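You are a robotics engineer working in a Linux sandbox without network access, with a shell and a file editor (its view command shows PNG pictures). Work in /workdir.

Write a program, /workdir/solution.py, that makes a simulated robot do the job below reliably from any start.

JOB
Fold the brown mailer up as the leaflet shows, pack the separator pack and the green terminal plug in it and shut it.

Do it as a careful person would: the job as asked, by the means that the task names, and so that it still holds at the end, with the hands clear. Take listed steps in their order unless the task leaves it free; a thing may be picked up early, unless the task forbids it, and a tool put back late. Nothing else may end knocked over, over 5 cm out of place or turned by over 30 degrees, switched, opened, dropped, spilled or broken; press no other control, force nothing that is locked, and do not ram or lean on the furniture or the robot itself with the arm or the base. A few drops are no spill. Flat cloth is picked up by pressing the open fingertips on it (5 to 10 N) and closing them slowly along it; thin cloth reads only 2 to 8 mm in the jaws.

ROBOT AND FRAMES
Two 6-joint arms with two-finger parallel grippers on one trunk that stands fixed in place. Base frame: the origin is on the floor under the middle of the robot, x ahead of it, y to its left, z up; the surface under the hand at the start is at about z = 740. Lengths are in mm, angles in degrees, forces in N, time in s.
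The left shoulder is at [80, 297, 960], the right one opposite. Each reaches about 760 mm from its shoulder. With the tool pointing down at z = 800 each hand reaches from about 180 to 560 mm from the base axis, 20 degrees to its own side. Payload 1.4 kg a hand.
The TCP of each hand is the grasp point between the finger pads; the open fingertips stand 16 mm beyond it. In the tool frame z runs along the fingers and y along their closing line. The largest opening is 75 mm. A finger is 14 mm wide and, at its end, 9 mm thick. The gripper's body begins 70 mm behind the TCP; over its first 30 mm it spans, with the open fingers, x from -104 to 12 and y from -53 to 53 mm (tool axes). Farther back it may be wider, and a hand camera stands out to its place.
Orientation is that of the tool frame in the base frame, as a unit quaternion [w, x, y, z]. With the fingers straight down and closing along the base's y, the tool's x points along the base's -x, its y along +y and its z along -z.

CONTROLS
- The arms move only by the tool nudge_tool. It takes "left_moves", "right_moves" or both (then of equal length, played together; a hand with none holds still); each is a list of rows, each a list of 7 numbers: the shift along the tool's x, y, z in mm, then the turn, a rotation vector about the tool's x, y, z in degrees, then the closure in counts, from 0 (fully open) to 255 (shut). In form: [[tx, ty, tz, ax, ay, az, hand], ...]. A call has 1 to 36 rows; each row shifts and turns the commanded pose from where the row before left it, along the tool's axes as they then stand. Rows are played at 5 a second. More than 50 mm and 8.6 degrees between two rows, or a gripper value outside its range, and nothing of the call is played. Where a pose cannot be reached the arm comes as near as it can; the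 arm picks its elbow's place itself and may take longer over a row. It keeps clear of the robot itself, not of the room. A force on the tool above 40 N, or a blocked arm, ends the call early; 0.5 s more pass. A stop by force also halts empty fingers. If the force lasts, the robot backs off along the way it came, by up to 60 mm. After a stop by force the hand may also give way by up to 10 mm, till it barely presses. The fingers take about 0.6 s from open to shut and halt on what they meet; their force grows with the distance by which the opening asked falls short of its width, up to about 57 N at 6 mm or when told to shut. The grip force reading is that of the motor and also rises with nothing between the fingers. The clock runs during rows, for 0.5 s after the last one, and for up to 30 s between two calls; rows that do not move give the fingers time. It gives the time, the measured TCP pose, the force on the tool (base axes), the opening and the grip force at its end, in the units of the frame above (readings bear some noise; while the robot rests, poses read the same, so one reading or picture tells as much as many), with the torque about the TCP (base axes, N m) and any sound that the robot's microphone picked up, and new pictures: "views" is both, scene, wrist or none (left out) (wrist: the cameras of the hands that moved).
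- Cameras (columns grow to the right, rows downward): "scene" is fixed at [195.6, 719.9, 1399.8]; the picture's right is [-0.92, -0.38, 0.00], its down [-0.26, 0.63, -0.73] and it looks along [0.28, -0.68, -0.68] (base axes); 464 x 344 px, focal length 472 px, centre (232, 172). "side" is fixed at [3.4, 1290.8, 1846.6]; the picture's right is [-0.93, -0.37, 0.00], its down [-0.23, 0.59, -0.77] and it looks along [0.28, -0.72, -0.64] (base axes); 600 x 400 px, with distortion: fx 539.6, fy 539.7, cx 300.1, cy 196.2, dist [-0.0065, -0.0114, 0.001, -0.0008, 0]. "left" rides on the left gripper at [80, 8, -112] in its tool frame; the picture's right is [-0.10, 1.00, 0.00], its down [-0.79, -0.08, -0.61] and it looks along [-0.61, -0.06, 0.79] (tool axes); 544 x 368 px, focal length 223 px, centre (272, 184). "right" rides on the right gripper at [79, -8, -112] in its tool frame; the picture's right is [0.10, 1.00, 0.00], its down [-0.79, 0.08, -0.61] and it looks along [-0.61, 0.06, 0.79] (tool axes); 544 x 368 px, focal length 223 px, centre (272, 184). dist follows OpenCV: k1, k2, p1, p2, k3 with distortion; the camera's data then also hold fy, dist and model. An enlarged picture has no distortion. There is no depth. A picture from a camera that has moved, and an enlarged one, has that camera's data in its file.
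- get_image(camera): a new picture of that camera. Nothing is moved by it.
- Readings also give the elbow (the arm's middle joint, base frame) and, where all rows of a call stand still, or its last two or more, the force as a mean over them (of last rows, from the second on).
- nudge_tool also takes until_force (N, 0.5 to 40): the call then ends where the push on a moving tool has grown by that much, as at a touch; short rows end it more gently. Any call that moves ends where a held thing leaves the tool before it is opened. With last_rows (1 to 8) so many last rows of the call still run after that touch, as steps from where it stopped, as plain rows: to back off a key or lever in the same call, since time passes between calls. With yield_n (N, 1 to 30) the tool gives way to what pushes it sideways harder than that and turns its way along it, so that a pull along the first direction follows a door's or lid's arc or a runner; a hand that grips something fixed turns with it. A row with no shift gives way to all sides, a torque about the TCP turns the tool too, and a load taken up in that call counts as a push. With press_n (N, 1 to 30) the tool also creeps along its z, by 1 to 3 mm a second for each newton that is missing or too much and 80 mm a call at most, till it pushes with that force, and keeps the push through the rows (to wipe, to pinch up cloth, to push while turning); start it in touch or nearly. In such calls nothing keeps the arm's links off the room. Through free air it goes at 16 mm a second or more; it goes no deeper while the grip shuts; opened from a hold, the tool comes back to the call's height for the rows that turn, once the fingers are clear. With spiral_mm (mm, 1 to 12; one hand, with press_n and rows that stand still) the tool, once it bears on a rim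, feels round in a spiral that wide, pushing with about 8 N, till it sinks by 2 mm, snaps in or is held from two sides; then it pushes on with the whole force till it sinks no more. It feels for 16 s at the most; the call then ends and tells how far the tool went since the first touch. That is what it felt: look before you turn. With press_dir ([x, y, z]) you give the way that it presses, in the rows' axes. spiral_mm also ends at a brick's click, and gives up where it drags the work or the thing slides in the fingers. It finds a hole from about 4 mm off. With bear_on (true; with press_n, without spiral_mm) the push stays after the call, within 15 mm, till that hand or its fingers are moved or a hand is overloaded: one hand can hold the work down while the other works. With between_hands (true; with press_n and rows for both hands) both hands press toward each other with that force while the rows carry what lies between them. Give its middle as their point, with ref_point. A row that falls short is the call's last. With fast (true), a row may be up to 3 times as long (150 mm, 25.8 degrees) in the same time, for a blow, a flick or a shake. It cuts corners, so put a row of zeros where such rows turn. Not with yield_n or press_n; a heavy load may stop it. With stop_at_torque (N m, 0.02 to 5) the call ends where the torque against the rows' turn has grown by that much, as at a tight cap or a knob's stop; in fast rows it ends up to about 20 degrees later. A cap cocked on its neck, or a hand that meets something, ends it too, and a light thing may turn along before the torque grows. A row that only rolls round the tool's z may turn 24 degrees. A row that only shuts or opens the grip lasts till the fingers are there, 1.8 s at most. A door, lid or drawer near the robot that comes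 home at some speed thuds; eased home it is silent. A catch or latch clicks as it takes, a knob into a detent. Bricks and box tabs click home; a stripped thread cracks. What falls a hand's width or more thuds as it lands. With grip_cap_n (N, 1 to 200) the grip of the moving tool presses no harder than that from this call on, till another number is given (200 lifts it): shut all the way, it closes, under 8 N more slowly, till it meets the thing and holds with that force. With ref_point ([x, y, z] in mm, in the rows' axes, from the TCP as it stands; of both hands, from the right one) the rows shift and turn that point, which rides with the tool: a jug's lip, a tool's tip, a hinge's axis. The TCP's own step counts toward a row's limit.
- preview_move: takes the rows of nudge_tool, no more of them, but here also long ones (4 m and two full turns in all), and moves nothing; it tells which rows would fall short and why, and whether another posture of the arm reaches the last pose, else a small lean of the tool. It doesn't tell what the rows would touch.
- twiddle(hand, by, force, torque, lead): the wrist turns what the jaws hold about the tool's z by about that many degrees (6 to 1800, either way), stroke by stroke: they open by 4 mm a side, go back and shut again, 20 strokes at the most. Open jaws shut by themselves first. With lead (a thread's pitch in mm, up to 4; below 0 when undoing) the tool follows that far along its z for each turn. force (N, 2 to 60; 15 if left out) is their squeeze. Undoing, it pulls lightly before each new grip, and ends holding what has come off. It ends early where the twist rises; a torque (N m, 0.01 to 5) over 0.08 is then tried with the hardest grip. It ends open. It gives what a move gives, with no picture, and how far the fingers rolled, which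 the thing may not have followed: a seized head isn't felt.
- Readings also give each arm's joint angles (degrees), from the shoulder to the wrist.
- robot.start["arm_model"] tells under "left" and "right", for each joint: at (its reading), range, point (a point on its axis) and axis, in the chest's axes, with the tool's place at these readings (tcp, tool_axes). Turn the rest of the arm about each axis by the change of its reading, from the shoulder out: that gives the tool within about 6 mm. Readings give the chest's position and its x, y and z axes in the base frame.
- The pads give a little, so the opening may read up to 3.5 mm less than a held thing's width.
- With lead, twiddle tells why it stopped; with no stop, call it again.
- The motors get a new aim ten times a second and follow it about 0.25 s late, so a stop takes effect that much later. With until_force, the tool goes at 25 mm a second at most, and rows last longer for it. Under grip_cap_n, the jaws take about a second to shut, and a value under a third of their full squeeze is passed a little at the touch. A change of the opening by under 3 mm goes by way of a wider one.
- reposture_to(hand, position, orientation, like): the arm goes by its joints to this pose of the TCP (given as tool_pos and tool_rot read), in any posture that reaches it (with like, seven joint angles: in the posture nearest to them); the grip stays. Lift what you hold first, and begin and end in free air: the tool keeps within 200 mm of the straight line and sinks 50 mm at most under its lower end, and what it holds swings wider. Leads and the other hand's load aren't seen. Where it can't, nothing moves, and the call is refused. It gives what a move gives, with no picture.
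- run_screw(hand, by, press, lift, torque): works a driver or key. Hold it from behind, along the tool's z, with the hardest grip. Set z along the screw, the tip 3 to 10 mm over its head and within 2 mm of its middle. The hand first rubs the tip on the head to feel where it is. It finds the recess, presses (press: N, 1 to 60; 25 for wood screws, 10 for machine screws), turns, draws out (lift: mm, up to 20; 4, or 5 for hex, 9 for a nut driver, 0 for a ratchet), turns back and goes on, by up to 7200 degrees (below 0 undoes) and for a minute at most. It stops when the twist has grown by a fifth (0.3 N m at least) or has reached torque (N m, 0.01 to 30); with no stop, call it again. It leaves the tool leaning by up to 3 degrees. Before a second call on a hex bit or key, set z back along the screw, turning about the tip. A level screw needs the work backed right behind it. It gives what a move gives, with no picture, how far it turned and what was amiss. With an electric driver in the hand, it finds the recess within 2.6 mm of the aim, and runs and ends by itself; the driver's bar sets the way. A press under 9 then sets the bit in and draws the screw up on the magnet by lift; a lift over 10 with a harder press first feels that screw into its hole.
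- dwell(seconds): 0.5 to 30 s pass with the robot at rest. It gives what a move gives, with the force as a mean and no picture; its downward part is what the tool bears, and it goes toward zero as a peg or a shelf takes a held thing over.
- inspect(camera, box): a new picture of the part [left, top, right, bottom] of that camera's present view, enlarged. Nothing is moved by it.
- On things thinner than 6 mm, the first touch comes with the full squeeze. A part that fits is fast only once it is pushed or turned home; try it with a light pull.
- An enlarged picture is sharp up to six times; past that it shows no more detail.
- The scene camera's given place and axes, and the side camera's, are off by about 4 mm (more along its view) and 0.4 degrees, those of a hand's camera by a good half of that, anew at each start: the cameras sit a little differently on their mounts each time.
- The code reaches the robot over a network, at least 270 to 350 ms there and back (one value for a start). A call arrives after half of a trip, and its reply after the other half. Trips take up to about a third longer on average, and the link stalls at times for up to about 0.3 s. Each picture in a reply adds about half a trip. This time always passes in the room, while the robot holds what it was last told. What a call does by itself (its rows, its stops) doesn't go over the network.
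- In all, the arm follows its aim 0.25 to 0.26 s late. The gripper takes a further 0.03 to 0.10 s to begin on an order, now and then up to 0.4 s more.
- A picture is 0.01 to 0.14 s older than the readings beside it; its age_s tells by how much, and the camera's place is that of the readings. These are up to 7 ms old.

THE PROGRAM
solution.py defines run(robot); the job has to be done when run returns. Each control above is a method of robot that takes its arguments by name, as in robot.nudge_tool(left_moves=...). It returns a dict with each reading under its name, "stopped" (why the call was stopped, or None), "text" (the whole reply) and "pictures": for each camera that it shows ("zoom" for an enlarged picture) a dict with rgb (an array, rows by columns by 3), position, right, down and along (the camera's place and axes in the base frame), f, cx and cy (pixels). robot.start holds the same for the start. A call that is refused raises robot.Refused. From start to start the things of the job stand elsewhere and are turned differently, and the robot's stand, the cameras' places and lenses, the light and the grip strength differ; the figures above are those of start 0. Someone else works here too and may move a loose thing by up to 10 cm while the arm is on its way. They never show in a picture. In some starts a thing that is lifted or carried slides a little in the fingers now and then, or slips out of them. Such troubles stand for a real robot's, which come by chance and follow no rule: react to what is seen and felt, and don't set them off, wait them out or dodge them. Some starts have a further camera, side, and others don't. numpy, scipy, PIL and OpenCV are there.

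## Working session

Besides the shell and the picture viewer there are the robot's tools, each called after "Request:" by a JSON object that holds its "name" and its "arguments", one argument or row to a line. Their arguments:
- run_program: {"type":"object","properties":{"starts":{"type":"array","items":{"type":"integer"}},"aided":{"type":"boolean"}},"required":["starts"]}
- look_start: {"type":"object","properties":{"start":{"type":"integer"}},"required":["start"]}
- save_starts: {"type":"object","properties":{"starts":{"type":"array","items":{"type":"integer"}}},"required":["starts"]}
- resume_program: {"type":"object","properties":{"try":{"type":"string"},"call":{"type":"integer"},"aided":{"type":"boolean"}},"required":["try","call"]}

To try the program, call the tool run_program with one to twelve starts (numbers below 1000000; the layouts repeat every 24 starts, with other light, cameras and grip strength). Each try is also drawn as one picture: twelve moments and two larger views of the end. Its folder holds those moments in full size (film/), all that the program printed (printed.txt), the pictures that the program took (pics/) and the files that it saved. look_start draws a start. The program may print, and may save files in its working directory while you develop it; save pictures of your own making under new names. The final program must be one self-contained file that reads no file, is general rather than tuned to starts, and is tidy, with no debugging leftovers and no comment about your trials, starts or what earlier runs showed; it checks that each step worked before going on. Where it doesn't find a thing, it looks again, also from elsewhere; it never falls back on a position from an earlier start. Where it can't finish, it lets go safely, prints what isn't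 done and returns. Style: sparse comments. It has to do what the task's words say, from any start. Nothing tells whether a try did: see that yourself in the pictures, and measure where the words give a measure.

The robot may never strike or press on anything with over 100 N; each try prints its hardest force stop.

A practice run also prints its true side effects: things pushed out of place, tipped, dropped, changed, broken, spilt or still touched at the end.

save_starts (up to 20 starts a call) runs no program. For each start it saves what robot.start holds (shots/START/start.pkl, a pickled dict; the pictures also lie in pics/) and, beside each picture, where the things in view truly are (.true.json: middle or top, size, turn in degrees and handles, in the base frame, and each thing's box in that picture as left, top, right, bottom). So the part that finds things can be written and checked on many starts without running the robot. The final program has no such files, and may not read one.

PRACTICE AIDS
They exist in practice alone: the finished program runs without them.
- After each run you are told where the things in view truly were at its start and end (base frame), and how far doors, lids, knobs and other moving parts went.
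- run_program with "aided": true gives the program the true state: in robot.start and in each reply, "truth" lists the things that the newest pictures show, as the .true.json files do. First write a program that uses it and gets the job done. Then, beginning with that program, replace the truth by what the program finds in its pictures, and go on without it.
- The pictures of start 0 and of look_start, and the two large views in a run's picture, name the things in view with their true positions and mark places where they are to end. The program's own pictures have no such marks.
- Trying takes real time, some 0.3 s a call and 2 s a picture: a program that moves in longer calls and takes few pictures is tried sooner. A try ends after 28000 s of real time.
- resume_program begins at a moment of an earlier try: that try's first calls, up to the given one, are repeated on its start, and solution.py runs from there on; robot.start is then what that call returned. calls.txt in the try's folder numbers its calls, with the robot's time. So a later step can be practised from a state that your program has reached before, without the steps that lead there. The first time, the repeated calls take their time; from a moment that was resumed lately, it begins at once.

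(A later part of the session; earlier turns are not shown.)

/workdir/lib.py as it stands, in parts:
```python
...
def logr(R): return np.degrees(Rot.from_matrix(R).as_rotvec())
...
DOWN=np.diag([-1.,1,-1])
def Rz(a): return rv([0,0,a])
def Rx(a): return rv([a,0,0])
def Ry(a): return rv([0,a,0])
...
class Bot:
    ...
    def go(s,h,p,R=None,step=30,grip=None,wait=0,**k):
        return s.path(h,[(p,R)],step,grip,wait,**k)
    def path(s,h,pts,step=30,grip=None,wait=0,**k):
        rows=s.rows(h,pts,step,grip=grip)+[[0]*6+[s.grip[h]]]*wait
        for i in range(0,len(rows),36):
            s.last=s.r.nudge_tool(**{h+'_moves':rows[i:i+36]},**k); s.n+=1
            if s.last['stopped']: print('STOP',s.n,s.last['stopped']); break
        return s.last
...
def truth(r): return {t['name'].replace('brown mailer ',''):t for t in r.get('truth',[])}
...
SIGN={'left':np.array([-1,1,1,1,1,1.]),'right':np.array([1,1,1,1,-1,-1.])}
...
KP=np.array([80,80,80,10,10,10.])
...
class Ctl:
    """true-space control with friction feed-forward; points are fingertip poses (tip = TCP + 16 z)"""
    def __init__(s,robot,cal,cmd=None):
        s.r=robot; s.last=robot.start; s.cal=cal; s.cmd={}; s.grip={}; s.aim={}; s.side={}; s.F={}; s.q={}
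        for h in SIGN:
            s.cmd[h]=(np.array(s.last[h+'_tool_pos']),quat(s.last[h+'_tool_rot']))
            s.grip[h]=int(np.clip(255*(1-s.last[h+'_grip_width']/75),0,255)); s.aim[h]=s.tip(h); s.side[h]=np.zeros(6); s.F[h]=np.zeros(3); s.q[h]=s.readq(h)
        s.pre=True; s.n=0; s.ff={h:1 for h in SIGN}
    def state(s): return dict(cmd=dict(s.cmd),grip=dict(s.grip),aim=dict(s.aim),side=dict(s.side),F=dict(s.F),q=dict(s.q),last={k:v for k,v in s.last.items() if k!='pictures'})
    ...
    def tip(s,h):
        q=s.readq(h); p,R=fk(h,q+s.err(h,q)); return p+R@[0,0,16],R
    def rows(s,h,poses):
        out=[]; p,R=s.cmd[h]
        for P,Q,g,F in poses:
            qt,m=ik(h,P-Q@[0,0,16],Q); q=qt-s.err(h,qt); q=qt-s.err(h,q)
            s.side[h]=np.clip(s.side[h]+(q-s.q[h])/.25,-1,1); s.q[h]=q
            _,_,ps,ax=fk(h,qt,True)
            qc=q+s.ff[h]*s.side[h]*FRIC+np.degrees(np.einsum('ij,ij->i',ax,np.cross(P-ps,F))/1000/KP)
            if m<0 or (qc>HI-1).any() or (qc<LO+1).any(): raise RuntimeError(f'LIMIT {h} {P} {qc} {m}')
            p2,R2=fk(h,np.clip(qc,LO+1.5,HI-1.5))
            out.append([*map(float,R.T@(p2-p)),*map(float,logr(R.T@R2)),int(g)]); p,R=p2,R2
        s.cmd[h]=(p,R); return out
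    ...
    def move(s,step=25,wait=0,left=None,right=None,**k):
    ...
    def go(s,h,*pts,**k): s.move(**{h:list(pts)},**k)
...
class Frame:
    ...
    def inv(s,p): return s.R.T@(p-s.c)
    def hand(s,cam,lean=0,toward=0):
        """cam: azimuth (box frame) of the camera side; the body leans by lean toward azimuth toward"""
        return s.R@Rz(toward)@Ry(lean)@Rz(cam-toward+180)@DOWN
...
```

Request:
{"name": "run_program", "arguments": {
  "starts": [22],
  "aided": true
}}

```text
start 22: the program ran to its end; ended at 262 s after 155 calls; force stops 0; side effects: spares box is still touched; picture: runs/026_start22/film.png
truly, at the start (base frame, mm): brown mailer middle [365.0, -53.0, 741.0], turned -98.0 degrees; separator pack middle [488.0, 231.0, 749.0], turned 111.0 degrees; brown mailer inside top [369.0, -54.0, 742.0], turned -98.0 degrees; green terminal plug middle [605.0, -225.0, 749.0], turned -74.0 degrees; brown mailer left front ear middle [298.0, 64.0, 741.0], turned to -0.0 degrees (shut 90.0, open 0.0); brown mailer left wall top middle [385.0, 94.0, 741.0], turned to 0.0 degrees (shut 90.0, open 0.0); brown mailer left outer wall middle [381.0, 62.0, 741.0], turned to -0.0 degrees (shut 90.0, open 0.0); brown mailer left inner wall middle [389.0, 125.0, 741.0], turned to 0.0 degrees (shut 90.0, open 0.0); brown mailer front wall middle [283.0, -42.0, 741.0], turned to 0.0 degrees (shut 90.0, open 0.0); brown mailer left back ear middle [461.0, 42.0, 741.0], turned to 0.0 degrees (shut 90.0, open 0.0); brown mailer back wall middle [448.0, -64.0, 741.0], turned to -0.0 degrees (shut 90.0, open 0.0); brown mailer left lid wing middle [544.0, 23.0, 741.0], turned to 0.0 degrees (shut 90.0, open 0.0); brown mailer right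 front ear middle [269.0, -148.0, 741.0], turned to -0.0 degrees (shut 90.0, open 0.0); brown mailer right outer wall middle [349.0, -168.0, 741.0], turned to -0.0 degrees (shut 90.0, open 0.0); brown mailer lid middle [529.0, -76.0, 741.0], turned to -0.0 degrees (shut 90.0, open 0.0); brown mailer right inner wall middle [340.0, -231.0, 741.0], turned to 0.0 degrees (shut 90.0, open 0.0)
truly, at the end (base frame, mm): brown mailer middle [363.0, -51.0, 741.0], turned -99.0 degrees; separator pack middle [488.0, 231.0, 749.0], turned 111.0 degrees; brown mailer inside top [366.0, -52.0, 742.0], turned -99.0 degrees; green terminal plug middle [605.0, -225.0, 749.0], turned -74.0 degrees; brown mailer right front ear middle [283.0, -147.0, 768.0], turned to 0.0 degrees (shut 90.0, open 0.0); brown mailer left outer wall middle [381.0, 63.0, 741.0], turned to 0.1 degrees (shut 90.0, open 0.0); brown mailer front wall middle [299.0, -41.0, 769.0], turned to 69.3 degrees (shut 90.0, open 0.0); brown mailer left front ear middle [317.0, 64.0, 768.0], turned to 0.3 degrees (shut 90.0, open 0.0); brown mailer left wall top middle [386.0, 95.0, 741.0], turned to -0.1 degrees (shut 90.0, open 0.0); brown mailer left back ear middle [461.0, 41.0, 741.0], turned to 0.4 degrees (shut 90.0, open 0.0); brown mailer back wall middle [445.0, -65.0, 741.0], turned to 0.0 degrees (shut 90.0, open 0.0); brown mailer right outer wall middle [344.0, -166.0, 741.0], turned to 0.2 degrees (shut 90.0, open 0.0); brown mailer left inner wall middle [391.0, 126.0, 741.0], turned to -0.1 degrees (shut 90.0, open 0.0); brown mailer right wall top middle [339.0, -198.0, 741.0], turned to 0.0 degrees (shut 90.0, open 0.0); brown mailer right inner wall middle [334.0, -229.0, 741.0], turned to -0.0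 degrees (shut 90.0, open 0.0); brown mailer left lid wing middle [543.0, 20.0, 741.0], turned to 0.1 degrees (shut 90.0, open 0.0)
truly, parts that move: brown mailer left front ear turns from 90 (shut) to 0 (open) degrees: -0 at the start, -0 to 0.5 on the way, 0.3 at the end; brown mailer left wall top turns from 90 (shut) to 0 (open) degrees: 0 at the start, -0.1 to 0 on the way, -0.1 at the end; brown mailer left outer wall turns from 90 (shut) to 0 (open) degrees: -0 at the start, -0 to 0.3 on the way, 0.1 at the end; brown mailer left inner wall turns from 90 (shut) to 0 (open) degrees: 0 at the start, -0.1 to 0 on the way, -0.1 at the end; brown mailer front wall turns from 90 (shut) to 0 (open) degrees: 0 at the start, 0 to 123.3 on the way, 69.3 at the end; brown mailer left back ear turns from 90 (shut) to 0 (open) degrees: 0 at the start, 0 to 0.4 on the way, 0.4 at the end; brown mailer back wall turns from 90 (shut) to 0 (open) degrees: -0 at the start, -0 to -0 on the way, 0 at the end; brown mailer left lid wing turns from 90 (shut) to 0 (open) degrees: 0 at the start, 0 to 0.1 on the way, 0.1 at the end
([363.0, -53.0, 741.0], -98.0, 0) 
  P 16  ([363.0, -53.0, 741.0], -98.0, 0) 
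([362.0, -53.0, 741.0], -98.0, 0) 
  P 32  ([362.0, -53.0, 741.0], -98.0, 0) 
([360.0, -52.0, 741.0], -98.0, 0) 
  P 47  ([360.0, -52.0, 741.0], -98.0, 0) 
([361.0, -51.0, 741.0], -99.0, 0) 
  P 61  ([361.0, -51.0, 741.0], -98.0, 0) 
([359.0, -51.0, 741.0], -99.0, 0) 
  P 77  ([359.0, -50.0, 741.0], -99.0, 0) 
([358.0, -50.0, 741.0], -99.0, 0) fw=5
  P 94  ([358.0, -50.0, 741.0], -99.0, 0) fw=5
([360.0, -51.0, 741.0], -100.0, 0) fw=44 row=1
  P 108  ([361.0, -51.0, 741.0], -100.0, 0) fw=19
hold l t 143.2 p [-51.6   4.3  -0.6] e [-6.6 -5.7 -2.6] dR [-1.3  1.4  0.4] F [-1.8 -3.1 16.4] w 0.1
under r t 144.5 p [  70.9 -124.3    5.2] e [ 10.9 -10.3  -2.8] dR [-2.6 -2.3 -0.8] F [ 4.8 -4.4  8.5] w 0.1
45 held ([361.0, -51.0, 741.0], -100.0, 0) fw=37
  back ([361.0, -51.0, 741.0], -100.0, 0) fw=18
60 held ([362.0, -51.0, 741.0], -100.0, 0) fw=48
  back ([362.0, -51.0, 741.0], -100.0, 0) fw=22
75 held ([362.0, -51.0, 741.0], -100.0, 0) fw=56
  back ([362.0, -51.0, 741.0], -99.0, 0) fw=25
90 held ([362.0, -51.0, 741.0], -99.0, 0) fw=80
  back ([362.0, -51.0, 741.0], -99.0, 0) fw=40
held 20s ([362.0, -51.0, 741.0], -99.0, 0) fw=85
  back ([362.0, -51.0, 741.0], -99.0, 0) fw=49
110 held ([362.0, -51.0, 741.0], -99.0, 0) fw=108
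  back ([362.0, -51.0, 741.0], -99.0, 0) fw=56
125 held ([362.0, -51.0, 741.0], -99.0, 0) fw=122
  back ([362.0, -51.0, 741.0], -99.0, 0) fw=65
140 held ([362.0, -51.0, 741.0], -99.0, 0) fw=123
  back ([362.0, -51.0, 741.0], -99.0, 0) fw=69
  P 152  ([362.0, -51.0, 741.0], -99.0, 0) fw=69
MARK a call 152
([362.0, -51.0, 741.0], -99.0, 0) fw=69
([362.0, -51.0, 741.0], -99.0, 0) fw=69
([363.0, -51.0, 741.0], -99.0, 0) fw=69
```

```bash
cd /workdir
cat > solution.py <<'E'
import sys,time,pickle,re; sys.path.insert(0,'/workdir')
from lib import *
def run(robot):
    np.set_printoptions(precision=2)
    c=Ctl(robot,{h:np.zeros(30) for h in SIGN})
    B=Frame([0,0],-90.0)
    c.move(left=[([250,400,1000],)],right=[([300,-50,960],B.hand(0),0)],wait=4)
    def prev(poses,g):
        p,R=c.cmd['right']; out=[]
        for P,Q in poses:
            out.append([*map(float,R.T@(P-p)),*map(float,logr(R.T@Q)),g]); p,R=P,Q
        t=robot.preview_move(right_moves=out)['text']
        m=re.search(r'\(row (\d+): ([^;]*); short by ([\d.]+)',t)
        return (int(m[1])-1,m[2]) if m else (None,'')
    def probe(H,ref,x,g=0):
        hi,lo=880.,850.
        for it in range(2):
            zs=np.linspace(hi,lo,31)
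            k,why=prev([(np.array([x,-50,930])-H@ref,H)]+[(np.array([x,-50,z])-H@ref,H) for z in zs],g)
            if not k or k<2: return why
            hi,lo=zs[k-2]+.2,zs[k-1]-.2
        return round((hi+lo)/2,2)
    sg=np.sign((B.hand(0)@[0,1,0])[0])
    for ly in (0,20):
        print('pad tilt',ly,[(a,probe(Ry(a)@Rx(ly)@B.hand(0),np.array([0,-sg*37.5,16]),140)) for a in (-40,-30,-20,-10,-5,0,3,6,10,15,20,25,30,40)])
    print('lean',[(a,probe(Rx(a)@B.hand(0),np.array([0,-sg*37.5,16]),140)) for a in (-40,-30,-20,-10,-5,0,5,10,20,30,40)])
E
```

```text
(no output)
```

Request:
{"name": "run_program", "arguments": {
  "starts": [22]
}}

```text
start 22: the program ran to its end; ended at 27 s after 78 calls; force stops 0; side effects: none; picture: runs/027_start22/film.png
truly, at the start (base frame, mm): brown mailer middle [365.0, -53.0, 741.0], turned -98.0 degrees; separator pack middle [488.0, 231.0, 749.0], turned 111.0 degrees; brown mailer inside top [369.0, -54.0, 742.0], turned -98.0 degrees; green terminal plug middle [605.0, -225.0, 749.0], turned -74.0 degrees; brown mailer left front ear middle [298.0, 64.0, 741.0], turned to -0.0 degrees (shut 90.0, open 0.0); brown mailer left wall top middle [385.0, 94.0, 741.0], turned to 0.0 degrees (shut 90.0, open 0.0); brown mailer left outer wall middle [381.0, 62.0, 741.0], turned to -0.0 degrees (shut 90.0, open 0.0); brown mailer left inner wall middle [389.0, 125.0, 741.0], turned to 0.0 degrees (shut 90.0, open 0.0); brown mailer front wall middle [283.0, -42.0, 741.0], turned to 0.0 degrees (shut 90.0, open 0.0); brown mailer left back ear middle [461.0, 42.0, 741.0], turned to 0.0 degrees (shut 90.0, open 0.0); brown mailer back wall middle [448.0, -64.0, 741.0], turned to -0.0 degrees (shut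 90.0, open 0.0); brown mailer left lid wing middle [544.0, 23.0, 741.0], turned to 0.0 degrees (shut 90.0, open 0.0); brown mailer right front ear middle [269.0, -148.0, 741.0], turned to -0.0 degrees (shut 90.0, open 0.0); brown mailer right outer wall middle [349.0, -168.0, 741.0], turned to -0.0 degrees (shut 90.0, open 0.0); brown mailer lid middle [529.0, -76.0, 741.0], turned to -0.0 degrees (shut 90.0, open 0.0); brown mailer right inner wall middle [340.0, -231.0, 741.0], turned to 0.0 degrees (shut 90.0, open 0.0)
truly, at the end (base frame, mm): brown mailer middle [365.0, -53.0, 741.0], turned -98.0 degrees; separator pack middle [488.0, 231.0, 749.0], turned 111.0 degrees; brown mailer inside top [369.0, -54.0, 742.0], turned -98.0 degrees; green terminal plug middle [605.0, -225.0, 749.0], turned -74.0 degrees; brown mailer front wall middle [283.0, -42.0, 741.0], turned to 0.0 degrees (shut 90.0, open 0.0); brown mailer right front ear middle [269.0, -148.0, 741.0], turned to -0.0 degrees (shut 90.0, open 0.0); brown mailer right outer wall middle [349.0, -168.0, 741.0], turned to -0.0 degrees (shut 90.0, open 0.0); brown mailer left front ear middle [298.0, 64.0, 741.0], turned to -0.0 degrees (shut 90.0, open 0.0); brown mailer right wall top middle [345.0, -200.0, 741.0], turned to 0.0 degrees (shut 90.0, open 0.0); brown mailer left outer wall middle [381.0, 62.0, 741.0], turned to -0.0 degrees (shut 90.0, open 0.0); brown mailer back wall middle [448.0, -64.0, 741.0], turned to -0.0 degrees (shut 90.0, open 0.0); brown mailer right back ear middle [431.0, -170.0, 741.0], turned to 0.0 degrees (shut 90.0, open 0.0); brown mailer right inner wall middle [340.0, -231.0, 741.0], turned to 0.0 degrees (shut 90.0, open 0.0); brown mailer left wall top middle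 [385.0, 94.0, 741.0], turned to 0.0 degrees (shut 90.0, open 0.0); brown mailer left back ear middle [461.0, 42.0, 741.0], turned to 0.0 degrees (shut 90.0, open 0.0); brown mailer left inner wall middle [389.0, 125.0, 741.0], turned to 0.0 degrees (shut 90.0, open 0.0)
truly, parts that move: brown mailer left front ear turns from 90 (shut) to 0 (open) degrees: -0 at the start, -0 to -0 on the way, -0 at the end; brown mailer left wall top turns from 90 (shut) to 0 (open) degrees: 0 at the start, 0 to 0 on the way, 0 at the end; brown mailer left outer wall turns from 90 (shut) to 0 (open) degrees: -0 at the start, -0 to -0 on the way, -0 at the end; brown mailer left inner wall turns from 90 (shut) to 0 (open) degrees: 0 at the start, 0 to 0 on the way, 0 at the end; brown mailer front wall turns from 90 (shut) to 0 (open) degrees: 0 at the start, 0 to 0 on the way, 0 at the end; brown mailer left back ear turns from 90 (shut) to 0 (open) degrees: 0 at the start, 0 to 0 on the way, 0 at the end; brown mailer back wall turns from 90 (shut) to 0 (open) degrees: -0 at the start, -0 to -0 on the way, -0 at the end; brown mailer left lid wing turns from 90 (shut) to 0 (open) degrees: 0 at the start, 0 to 0 on the way, 0 at the end
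pad tilt 0 [(-40, "the arm would meet the robot's body"), (-30, "the arm would meet the robot's body"), (-20, "the arm would meet the robot's body"), (-10, "the arm would meet the robot's body"), (-5, "the arm would meet the robot's body"), (0, "the arm would meet the robot's body"), (3, "the arm would meet the robot's body"), (6, "the arm would meet the robot's body"), (10, "the arm would meet the robot's body"), (15, "the arm would meet the robot's body"), (20, "the arm would meet the robot's body"), (25, "the arm would meet the robot's body"), (30, "the arm would meet the robot's body"), (40, "the arm would meet the robot's body")]
pad tilt 20 [(-40, "the arm would meet the robot's body"), (-30, "the arm would meet the robot's body"), (-20, "the arm would meet the robot's body"), (-10, "the arm would meet the robot's body"), (-5, "the arm would meet the robot's body"), (0, "the arm would meet the robot's body"), (3, "the arm would meet the robot's body"), (6, "the arm would meet the robot's body"), (10, "the arm would meet the robot's body"), (15, "the arm would meet the robot's body"), (20, "the arm would meet the robot's body"), (25, np.float64(860.08)), (30, "the arm would meet the robot's body"), (40, "the arm would meet the robot's body")]
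lean [(-40, 'joint 4 at its end (1 is at the shoulder)'), (-30, 'joint 4 at its end (1 is at the shoulder)'), (-20, "the arm would meet the robot's body"), (-10, "the arm would meet the robot's body"), (-5, "the arm would meet the robot's body"), (0, "the arm would meet the robot's body"), (5, "the arm would meet the robot's body"), (10, "the arm would meet the robot's body"), (20, "the arm would meet the robot's body"), (30, "the arm would meet the robot's body"), (40, "the arm would meet the robot's body")]
```

```bash
cd /workdir && python3 - <<'E'
s=open('solution.py').read()
s=s.replace("hi,lo=880.,850.","hi,lo=875.,845.").replace("hi,lo=zs[k-2]+.2,zs[k-1]-.2","z=(zs[k-2]+zs[k-1])/2; hi,lo=z+3,z-2").replace("return round((hi+lo)/2,2)","return float(round(z,2))").replace("return why","return (it,k,why[:7])")
open('solution.py','w').write(s)
E
```

```text
(no output)
```

Request:
{"name": "run_program", "arguments": {
  "starts": [22]
}}

```text
start 22: the program ran to its end; ended at 27 s after 78 calls; force stops 0; side effects: none; picture: runs/028_start22/film.png
truly, at the start (base frame, mm): brown mailer middle [365.0, -53.0, 741.0], turned -98.0 degrees; separator pack middle [488.0, 231.0, 749.0], turned 111.0 degrees; brown mailer inside top [369.0, -54.0, 742.0], turned -98.0 degrees; green terminal plug middle [605.0, -225.0, 749.0], turned -74.0 degrees; brown mailer left front ear middle [298.0, 64.0, 741.0], turned to -0.0 degrees (shut 90.0, open 0.0); brown mailer left wall top middle [385.0, 94.0, 741.0], turned to 0.0 degrees (shut 90.0, open 0.0); brown mailer left outer wall middle [381.0, 62.0, 741.0], turned to -0.0 degrees (shut 90.0, open 0.0); brown mailer left inner wall middle [389.0, 125.0, 741.0], turned to 0.0 degrees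 (shut 90.0, open 0.0); brown mailer front wall middle [283.0, -42.0, 741.0], turned to 0.0 degrees (shut 90.0, open 0.0); brown mailer left back ear middle [461.0, 42.0, 741.0], turned to 0.0 degrees (shut 90.0, open 0.0); brown mailer back wall middle [448.0, -64.0, 741.0], turned to -0.0 degrees (shut 90.0, open 0.0); brown mailer left lid wing middle [544.0, 23.0, 741.0], turned to 0.0 degrees (shut 90.0, open 0.0); brown mailer right front ear middle [269.0, -148.0, 741.0], turned to -0.0 degrees (shut 90.0, open 0.0); brown mailer right outer wall middle [349.0, -168.0, 741.0], turned to -0.0 degrees (shut 90.0, open 0.0); brown mailer lid middle [529.0, -76.0, 741.0], turned to -0.0 degrees (shut 90.0, open 0.0); brown mailer right inner wall middle [340.0, -231.0, 741.0], turned to 0.0 degrees (shut 90.0, open 0.0)
truly, at the end (base frame, mm): brown mailer middle [365.0, -53.0, 741.0], turned -98.0 degrees; separator pack middle [488.0, 231.0, 749.0], turned 111.0 degrees; brown mailer inside top [369.0, -54.0, 742.0], turned -98.0 degrees; green terminal plug middle [605.0, -225.0, 749.0], turned -74.0 degrees; brown mailer front wall middle [283.0, -42.0, 741.0], turned to 0.0 degrees (shut 90.0, open 0.0); brown mailer right front ear middle [269.0, -148.0, 741.0], turned to -0.0 degrees (shut 90.0, open 0.0); brown mailer right outer wall middle [349.0, -168.0, 741.0], turned to -0.0 degrees (shut 90.0, open 0.0); brown mailer left front ear middle [298.0, 64.0, 741.0], turned to -0.0 degrees (shut 90.0, open 0.0); brown mailer right wall top middle [345.0, -200.0, 741.0], turned to 0.0 degrees (shut 90.0, open 0.0); brown mailer left outer wall middle [381.0, 62.0, 741.0], turned to -0.0 degrees (shut 90.0, open 0.0); brown mailer back wall middle [448.0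, -64.0, 741.0], turned to -0.0 degrees (shut 90.0, open 0.0); brown mailer right back ear middle [431.0, -170.0, 741.0], turned to 0.0 degrees (shut 90.0, open 0.0); brown mailer right inner wall middle [340.0, -231.0, 741.0], turned to 0.0 degrees (shut 90.0, open 0.0); brown mailer left wall top middle [385.0, 94.0, 741.0], turned to 0.0 degrees (shut 90.0, open 0.0); brown mailer left back ear middle [461.0, 42.0, 741.0], turned to 0.0 degrees (shut 90.0, open 0.0); brown mailer left inner wall middle [389.0, 125.0, 741.0], turned to 0.0 degrees (shut 90.0, open 0.0)
truly, parts that move: brown mailer left front ear turns from 90 (shut) to 0 (open) degrees: -0 at the start, -0 to -0 on the way, -0 at the end; brown mailer left wall top turns from 90 (shut) to 0 (open) degrees: 0 at the start, 0 to 0 on the way, 0 at the end; brown mailer left outer wall turns from 90 (shut) to 0 (open) degrees: -0 at the start, -0 to -0 on the way, -0 at the end; brown mailer left inner wall turns from 90 (shut) to 0 (open) degrees: 0 at the start, 0 to 0 on the way, 0 at the end; brown mailer front wall turns from 90 (shut) to 0 (open) degrees: 0 at the start, 0 to 0 on the way, 0 at the end; brown mailer left back ear turns from 90 (shut) to 0 (open) degrees: 0 at the start, 0 to 0 on the way, 0 at the end; brown mailer back wall turns from 90 (shut) to 0 (open) degrees: -0 at the start, -0 to -0 on the way, -0 at the end; brown mailer left lid wing turns from 90 (shut) to 0 (open) degrees: 0 at the start, 0 to 0 on the way, 0 at the end
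pad tilt 0 [(-40, 862.08), (-30, 860.92), (-20, 860.92), (-10, 859.58), (-5, 858.58), (0, 857.92), (3, 857.92), (6, 857.58), (10, 857.58), (15, 857.58), (20, (1, 1, 'the arm')), (25, 857.92), (30, 856.42), (40, 856.08)]
pad tilt 20 [(-40, 863.42), (-30, 862.08), (-20, 863.08), (-10, 861.58), (-5, 860.92), (0, 860.08), (3, 860.08), (6, 860.08), (10, 860.08), (15, 860.08), (20, 860.08), (25, 859.75), (30, 858.08), (40, 858.25)]
lean [(-40, (0, 0, 'joint 4')), (-30, (0, 0, 'joint 4')), (-20, 859.92), (-10, 859.58), (-5, 858.58), (0, 857.92), (5, 858.08), (10, 857.92), (20, 860.08), (30, 860.08), (40, 860.25)]
```

```bash
cd /workdir && cat > solution.py <<'E'
import sys,time,pickle; sys.path.insert(0,'/workdir')
from lib import *
def run(robot):
    c=Ctl(robot,{h:pickle.load(open(f'/workdir/cal22_{h}.pkl','rb')) for h in SIGN}); c.start=22; c.pre=False
    B=Frame([365,-53.3],-98.0); h='right'
    c.move(left=[(B(-260,0,150),)],right=[(B(30,-50,80),B.R@Rz(180)@DOWN)],views='wrist')
    for l0,l1,cap in ((20,20,10),(20,-15,10),(-15,22,10),(0,25,10),(20,-15,5),(-15,22,5),(0,25,5),(20,20,5),(20,-15,18),(-15,22,18),(0,25,18),(20,20,18)):
        u=40
        def H(a,l): return B.R@Rx(-a)@Ry(l)@Rz(180)@DOWN
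        sg=np.sign((H(0,0)@[0,1,0])@(B.R@[0,-1,0]))
        def R(z,a,l,w,g,F=(0,0,0)): return (B(u,-40,z)-H(a,l)@[0,-sg*w/2,0]+B.R@Rx(-a)@[0,0,5.5*abs(np.sin(np.radians(l)))],H(a,l),g,B.R@np.array(F,float))
        def st():
            p,Q=c.tip(h); w=c.last['right_grip_width']; T=truth(c.last); m=T['brown mailer']; b=Frame(m['centre'],m['yaw'])
            a=b.inv(p+Q@[0,sg*w/2,0]); f=b.inv(p+Q@[0,-sg*w/2,0])
            return f"n{-a[1]-113:+.1f} f{-f[1]-53.4:+.0f} dz{a[2]-f[2]:+.1f} g{c.last['right_grip_force']:.0f} A{T['front wall']['now']:.1f}"
        c.ff[h]=1; N=(0,0,-18)
        c.go(h,R(20,-1.3,l0,75,0),R(5,-1.3,l0,75,0),step=15,wait=1,grip_cap_n=200); c.settle(h,n=1)
        c.ff[h]=0
        c.go(h,R(1,-1.3,l0,75,0,N),wait=1)
        c.go(h,R(1,-1.3,l0,72,255,N),wait=5,grip_cap_n=cap); o=[st()]
        w=c.last['right_grip_width']
        c.go(h,*[R(1,-1.3+4*t,l0+(l1-l0)*t,w,255,N) for t in (.15,.3,.45,.6,.75,.9,1)]); o.append(st())
        c.go(h,R(1,12,l1,w,255,N),wait=2); o.append(st())
        c.go(h,R(1,12,l1,75,0,N),wait=2,grip_cap_n=200); c.go(h,R(20,0,l1,75,0)); o.append(st().split()[-1])
        print((l0,l1,cap),' | '.join(o))
        m=truth(c.last)['brown mailer']; B=Frame(m['centre'],m['yaw'])
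E
```

```text
(no output)
```

Request:
{"name": "run_program", "arguments": {
  "starts": [22],
  "aided": true
}}

```text
start 22: the program ran to its end; ended at 176 s after 95 calls; force stops 0; side effects: none; picture: runs/029_start22/film.png
truly, at the start (base frame, mm): brown mailer middle [365.0, -53.0, 741.0], turned -98.0 degrees; separator pack middle [488.0, 231.0, 749.0], turned 111.0 degrees; brown mailer inside top [369.0, -54.0, 742.0], turned -98.0 degrees; green terminal plug middle [605.0, -225.0, 749.0], turned -74.0 degrees; brown mailer left front ear middle [298.0, 64.0, 741.0], turned to -0.0 degrees (shut 90.0, open 0.0); brown mailer left wall top middle [385.0, 94.0, 741.0], turned to 0.0 degrees (shut 90.0, open 0.0); brown mailer left outer wall middle [381.0, 62.0, 741.0], turned to -0.0 degrees (shut 90.0, open 0.0); brown mailer left inner wall middle [389.0, 125.0, 741.0], turned to 0.0 degrees (shut 90.0, open 0.0); brown mailer front wall middle [283.0, -42.0, 741.0], turned to 0.0 degrees (shut 90.0, open 0.0); brown mailer left back ear middle [461.0, 42.0, 741.0], turned to 0.0 degrees (shut 90.0, open 0.0); brown mailer back wall middle [448.0, -64.0, 741.0], turned to -0.0 degrees (shut 90.0, open 0.0); brown mailer left lid wing middle [544.0, 23.0, 741.0], turned to 0.0 degrees (shut 90.0, open 0.0); brown mailer right front ear middle [269.0, -148.0, 741.0], turned to -0.0 degrees (shut 90.0, open 0.0); brown mailer right outer wall middle [349.0, -168.0, 741.0], turned to -0.0 degrees (shut 90.0, open 0.0); brown mailer lid middle [529.0, -76.0, 741.0], turned to -0.0 degrees (shut 90.0, open 0.0); brown mailer right inner wall middle [340.0, -231.0, 741.0], turned to 0.0 degrees (shut 90.0, open 0.0)
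truly, at the end (base frame, mm): brown mailer middle [357.0, -62.0, 741.0], turned -97.0 degrees; separator pack middle [488.0, 231.0, 749.0], turned 111.0 degrees; brown mailer inside top [361.0, -63.0, 742.0], turned -97.0 degrees; green terminal plug middle [605.0, -225.0, 749.0], turned -74.0 degrees; brown mailer right front ear middle [262.0, -158.0, 742.0], turned to 1.2 degrees (shut 90.0, open 0.0); brown mailer front wall middle [274.0, -52.0, 741.0], turned to 0.7 degrees (shut 90.0, open 0.0); brown mailer right outer wall middle [342.0, -178.0, 741.0], turned to 0.2 degrees (shut 90.0, open 0.0); brown mailer right wall top middle [338.0, -210.0, 741.0], turned to 0.1 degrees (shut 90.0, open 0.0); brown mailer right inner wall middle [334.0, -241.0, 741.0], turned to 0.1 degrees (shut 90.0, open 0.0); brown mailer left front ear middle [289.0, 54.0, 742.0], turned to 0.5 degrees (shut 90.0, open 0.0); brown mailer right back ear middle [425.0, -179.0, 741.0], turned to 0.1 degrees (shut 90.0, open 0.0); brown mailer back wall middle [440.0, -73.0, 741.0], turned to -0.0 degrees (shut 90.0, open 0.0); brown mailer left inner wall middle [379.0, 116.0, 741.0], turned to -0.2 degrees (shut 90.0, open 0.0); brown mailer left outer wall middle [371.0, 53.0, 741.0], turned to 0.2 degrees (shut 90.0, open 0.0); brown mailer left wall top middle [375.0, 85.0, 741.0], turned to -0.2 degrees (shut 90.0, open 0.0); brown mailer left back ear middle [451.0, 34.0, 741.0], turned to 0.4 degrees (shut 90.0, open 0.0)
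truly, parts that move: brown mailer left front ear turns from 90 (shut) to 0 (open) degrees: -0 at the start, -0 to 0.6 on the way, 0.5 at the end; brown mailer left wall top turns from 90 (shut) to 0 (open) degrees: 0 at the start, -0.2 to 0 on the way, -0.2 at the end; brown mailer left outer wall turns from 90 (shut) to 0 (open) degrees: -0 at the start, -0 to 0.4 on the way, 0.2 at the end; brown mailer left inner wall turns from 90 (shut) to 0 (open) degrees: 0 at the start, -0.2 to 0 on the way, -0.2 at the end; brown mailer front wall turns from 90 (shut) to 0 (open) degrees: 0 at the start, -0.4 to 16.6 on the way, 0.7 at the end; brown mailer left back ear turns from 90 (shut) to 0 (open) degrees: 0 at the start, 0 to 0.4 on the way, 0.4 at the end; brown mailer back wall turns from 90 (shut) to 0 (open) degrees: -0 at the start, -0.3 to -0 on the way, -0 at the end; brown mailer left lid wing turns from 90 (shut) to 0 (open) degrees: 0 at the start, 0 to 0 on the way, 0 at the end
(20, 20, 10) n+1.1 f-7 dz-1.2 g8 A0.0 | n-0.7 f-8 dz+2.8 g8 A4.3 | n-18.5 f-10 dz+9.1 g0 A0.4 | A0.4
(20, -15, 10) n+1.7 f-10 dz-1.2 g7 A0.3 | n-18.8 f-11 dz+0.8 g0 A0.2 | n-42.8 f-11 dz+3.7 g0 A0.2 | A0.5
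(-15, 22, 10) n-1.1 f-5 dz-1.1 g9 A0.4 | n-22.1 f-1 dz+1.3 g0 A0.9 | n-47.8 f-2 dz+2.1 g0 A0.4 | A0.5
(0, 25, 10) n+0.1 f-10 dz-1.3 g7 A0.3 | n-0.1 f-8 dz+3.3 g11 A5.4 | n-4.3 f-11 dz+12.5 g8 A15.3 | A0.2
(20, -15, 5) n+0.7 f-4 dz-0.7 g12 A1.2 | n-23.3 f-0 dz+1.4 g0 A1.3 | n-52.7 f-0 dz+1.1 g0 A0.3 | A0.8
(-15, 22, 5) n-2.4 f-4 dz+0.0 g3 A0.0 | n-32.6 f-1 dz+0.8 g0 A0.2 | n-59.7 f-1 dz+0.1 g0 A0.2 | A0.3
(0, 25, 5) n-0.2 f-13 dz-1.4 g6 A0.1 | n+0.2 f-13 dz+2.6 g4 A4.0 | n-19.4 f-14 dz+8.8 g0 A0.7 | A0.8
(20, 20, 5) n+1.3 f-4 dz-0.7 g0 A1.6 | n-19.8 f+3 dz+1.8 g0 A0.4 | n-49.2 f+3 dz+1.2 g0 A0.1 | A0.6
(20, -15, 18) n+1.5 f-6 dz-0.7 g14 A1.1 | n-1.8 f-4 dz+3.9 g11 A4.1 | n-26.4 f-2 dz+6.3 g0 A1.5 | A1.6
(-15, 22, 18) n-5.8 f+1 dz+0.1 g3 A0.0 | n-51.3 f+8 dz+0.0 g46 A0.2 | n-52.9 f+7 dz+0.0 g45 A0.2 | A0.1
(0, 25, 18) n-0.8 f-8 dz-0.8 g13 A0.6 | n-1.0 f-1 dz+4.1 g13 A4.6 | n-23.5 f-3 dz+7.4 g0 A1.8 | A1.9
(20, 20, 18) n+0.7 f-8 dz-0.9 g15 A2.2 | n-1.3 f-3 dz+3.1 g14 A6.6 | n-4.6 f+1 dz+12.0 g13 A16.6 | A0.7
```

```bash
cd /workdir && python3 - <<'E'
s=open('lib.py').read()
s=s.replace("np.cross(P-ps,F))/1000/KP)","np.cross(P+Q@s.at[h]-ps,F))/1000/KP)").replace("s.pre=True;","s.pre=True; s.at={h:np.zeros(3) for h in SIGN};")
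open('lib.py','w').write(s)
E
cat > solution.py <<'E'
import sys,time,pickle; sys.path.insert(0,'/workdir')
from lib import *
def run(robot):
    c=Ctl(robot,{h:pickle.load(open(f'/workdir/cal22_{h}.pkl','rb')) for h in SIGN}); c.start=22; c.pre=False
    B=Frame([365,-53.3],-98.0); h='right'
    c.move(left=[(B(-260,0,150),)],right=[(B(30,-50,80),B.R@Rz(180)@DOWN)],views='wrist')
    for l0,n,cap,cap2,pre in ((20,28,10,20,-1.5),(20,28,20,20,-1.5),(0,28,10,20,-1.5),(35,28,10,20,-1.5),(20,28,10,10,-1.5),(20,28,20,26,-3),(20,28,10,20,-1.5),(20,28,20,20,-1.5),(0,28,10,20,-1.5),(35,28,10,20,-1.5),(20,28,10,10,-1.5),(20,28,20,26,-3)):
        u=20
        def H(a,l): return B.R@Rx(-a)@Ry(l)@Rz(180)@DOWN
        sg=np.sign((H(0,0)@[0,1,0])@(B.R@[0,-1,0]))
        def R(z,a,l,w,g,F=(0,0,0)): return (B(u,-38,z)-H(a,l)@[0,-sg*w/2,0]+B.R@Rx(-a)@[0,0,5.5*abs(np.sin(np.radians(l)))],H(a,l),g,B.R@np.array(F,float))
        def st():
            p,Q=c.tip(h); w=c.last['right_grip_width']; T=truth(c.last); m=T['brown mailer']; b=Frame(m['centre'],m['yaw'])
            a=b.inv(p+Q@[0,sg*w/2,0]); f=b.inv(p+Q@[0,-sg*w/2,0])
            return f"n{-a[1]-113:+.1f} f{-f[1]-53.4:+.0f} dz{a[2]-f[2]:+.1f} g{c.last['right_grip_force']:.0f} F{c.last['right_force'][2]:.0f} A{T['front wall']['now']:.1f}"
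        c.ff[h]=1; N=(0,0,-n); c.at[h]=np.array([0,-sg*12,0])
        c.go(h,R(20,pre,l0,75,0),R(5,pre,l0,75,0),step=15,wait=1,grip_cap_n=200); c.settle(h,n=1)
        c.ff[h]=0
        c.go(h,R(1,pre,l0,75,0,N),wait=1); o=[st()]
        c.go(h,R(1,pre,l0,72,255,N),wait=5,grip_cap_n=cap); o.append(st())
        w=c.last['right_grip_width']; c.at[h]=np.array([0,-sg*30,0])
        c.go(h,*[R(1,a,l0,w,255,N) for a in (0,2,6,11)],grip_cap_n=cap2,wait=1); o.append(st())
        c.go(h,R(1,11,l0,75,0,N),wait=2,grip_cap_n=200); c.go(h,R(20,0,l0,75,0)); o.append(st().split()[-1])
        print((l0,n,cap,cap2,pre),' | '.join(o))
        m=truth(c.last)['brown mailer']; B=Frame(m['centre'],m['yaw'])
E
```

```text
(no output)
```

Request:
{"name": "run_program", "arguments": {
  "starts": [22],
  "aided": true
}}

```text
start 22: the program crashed; ended at 52 s after 26 calls; force stops 0; side effects: spares box is still touched; spares box front is still touched; picture: runs/030_start22/film.png
truly, at the start (base frame, mm): brown mailer middle [365.0, -53.0, 741.0], turned -98.0 degrees; separator pack middle [488.0, 231.0, 749.0], turned 111.0 degrees; brown mailer inside top [369.0, -54.0, 742.0], turned -98.0 degrees; green terminal plug middle [605.0, -225.0, 749.0], turned -74.0 degrees; brown mailer left front ear middle [298.0, 64.0, 741.0], turned to -0.0 degrees (shut 90.0, open 0.0); brown mailer left wall top middle [385.0, 94.0, 741.0], turned to 0.0 degrees (shut 90.0, open 0.0); brown mailer left outer wall middle [381.0, 62.0, 741.0], turned to -0.0 degrees (shut 90.0, open 0.0); brown mailer left inner wall middle [389.0, 125.0, 741.0], turned to 0.0 degrees (shut 90.0, open 0.0); brown mailer front wall middle [283.0, -42.0, 741.0], turned to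 0.0 degrees (shut 90.0, open 0.0); brown mailer left back ear middle [461.0, 42.0, 741.0], turned to 0.0 degrees (shut 90.0, open 0.0); brown mailer back wall middle [448.0, -64.0, 741.0], turned to -0.0 degrees (shut 90.0, open 0.0); brown mailer left lid wing middle [544.0, 23.0, 741.0], turned to 0.0 degrees (shut 90.0, open 0.0); brown mailer right front ear middle [269.0, -148.0, 741.0], turned to -0.0 degrees (shut 90.0, open 0.0); brown mailer right outer wall middle [349.0, -168.0, 741.0], turned to -0.0 degrees (shut 90.0, open 0.0); brown mailer lid middle [529.0, -76.0, 741.0], turned to -0.0 degrees (shut 90.0, open 0.0); brown mailer right inner wall middle [340.0, -231.0, 741.0], turned to 0.0 degrees (shut 90.0, open 0.0)
truly, at the end (base frame, mm): brown mailer middle [357.0, -55.0, 741.0], turned -98.0 degrees; separator pack middle [488.0, 231.0, 749.0], turned 111.0 degrees; brown mailer inside top [361.0, -56.0, 742.0], turned -98.0 degrees; green terminal plug middle [605.0, -225.0, 749.0], turned -74.0 degrees; brown mailer front wall middle [274.0, -44.0, 742.0], turned to 1.5 degrees (shut 90.0, open 0.0); brown mailer right front ear middle [261.0, -150.0, 742.0], turned to 0.1 degrees (shut 90.0, open 0.0); brown mailer right outer wall middle [341.0, -170.0, 741.0], turned to 0.2 degrees (shut 90.0, open 0.0); brown mailer right wall top middle [337.0, -202.0, 741.0], turned to -0.0 degrees (shut 90.0, open 0.0); brown mailer left front ear middle [290.0, 62.0, 742.0], turned to 0.0 degrees (shut 90.0, open 0.0); brown mailer right inner wall middle [333.0, -233.0, 741.0], turned to -0.0 degrees (shut 90.0, open 0.0); brown mailer back wall middle [440.0, -66.0, 741.0], turned to -0.0 degrees (shut 90.0, open 0.0); brown mailer left outer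 wall middle [372.0, 60.0, 741.0], turned to 0.1 degrees (shut 90.0, open 0.0); brown mailer right back ear middle [424.0, -172.0, 741.0], turned to 0.0 degrees (shut 90.0, open 0.0); brown mailer left inner wall middle [381.0, 124.0, 741.0], turned to -0.0 degrees (shut 90.0, open 0.0); brown mailer left wall top middle [377.0, 92.0, 741.0], turned to -0.1 degrees (shut 90.0, open 0.0); brown mailer left back ear middle [452.0, 40.0, 741.0], turned to 0.0 degrees (shut 90.0, open 0.0)
truly, parts that move: brown mailer left front ear turns from 90 (shut) to 0 (open) degrees: -0 at the start, -0 to -0 on the way, 0 at the end; brown mailer left wall top turns from 90 (shut) to 0 (open) degrees: 0 at the start, -0.1 to 0 on the way, -0.1 at the end; brown mailer left outer wall turns from 90 (shut) to 0 (open) degrees: -0 at the start, -0 to 0.1 on the way, 0.1 at the end; brown mailer left inner wall turns from 90 (shut) to 0 (open) degrees: 0 at the start, 0 to 0 on the way, -0 at the end; brown mailer front wall turns from 90 (shut) to 0 (open) degrees: 0 at the start, 0 to 1.5 on the way, 1.5 at the end; brown mailer left back ear turns from 90 (shut) to 0 (open) degrees: 0 at the start, 0 to 0 on the way, 0 at the end; brown mailer back wall turns from 90 (shut) to 0 (open) degrees: -0 at the start, -0 to -0 on the way, -0 at the end; brown mailer left lid wing turns from 90 (shut) to 0 (open) degrees: 0 at the start, 0 to 0 on the way, 0 at the end
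(20, 28, 10, 20, -1.5) n+11.1 f-4 dz+0.5 g0 F25 A0.1 | n+5.8 f-3 dz+0.3 g6 F26 A0.4 | n-15.5 f-6 dz+9.1 g0 F24 A0.1 | A0.1
(20, 28, 20, 20, -1.5) n+8.1 f-7 dz-0.4 g0 F24 A0.1 | n+3.8 f-6 dz-0.4 g17 F24 A0.1 | n-13.0 f-10 dz+10.1 g0 F20 A0.0 | A0.1
(0, 28, 10, 20, -1.5) n+1.7 f-13 dz-1.4 g0 F22 A0.0 | n-0.3 f-12 dz-1.2 g8 F22 A0.1 | n-13.0 f-12 dz+9.6 g0 F21 A0.2 | A0.2
Traceback (most recent call last):
  File "solution.py", line 22, in run
    c.go(h,*[R(1,a,l0,w,255,N) for a in (0,2,6,11)],grip_cap_n=cap2,wait=1); o.append(st())
    ~~~~^^^^^^^^^^^^^^^^^^^^^^^^^^^^^^^^^^^^^^^^^^^^^^^^^^^^^^^^^^^^^^^^^^^
  File "/workdir/lib.py", line 144, in go
    def go(s,h,*pts,**k): s.move(**{h:list(pts)},**k)
                          ~~~~~~^^^^^^^^^^^^^^^^^^^^^
  File "/workdir/lib.py", line 143, in move
    if np.linalg.norm(e)>9 or np.linalg.norm(d)>40: raise RuntimeError(f'{h} off {d} {e} call {s.n}')
                                                    ^^^^^^^^^^^^^^^^^^^^^^^^^^^^^^^^^^^^^^^^^^^^^^^^^
RuntimeError: right off [-11.8  -2.4  -6.7] [ -2.7 -10.8   0.8] call 26
```

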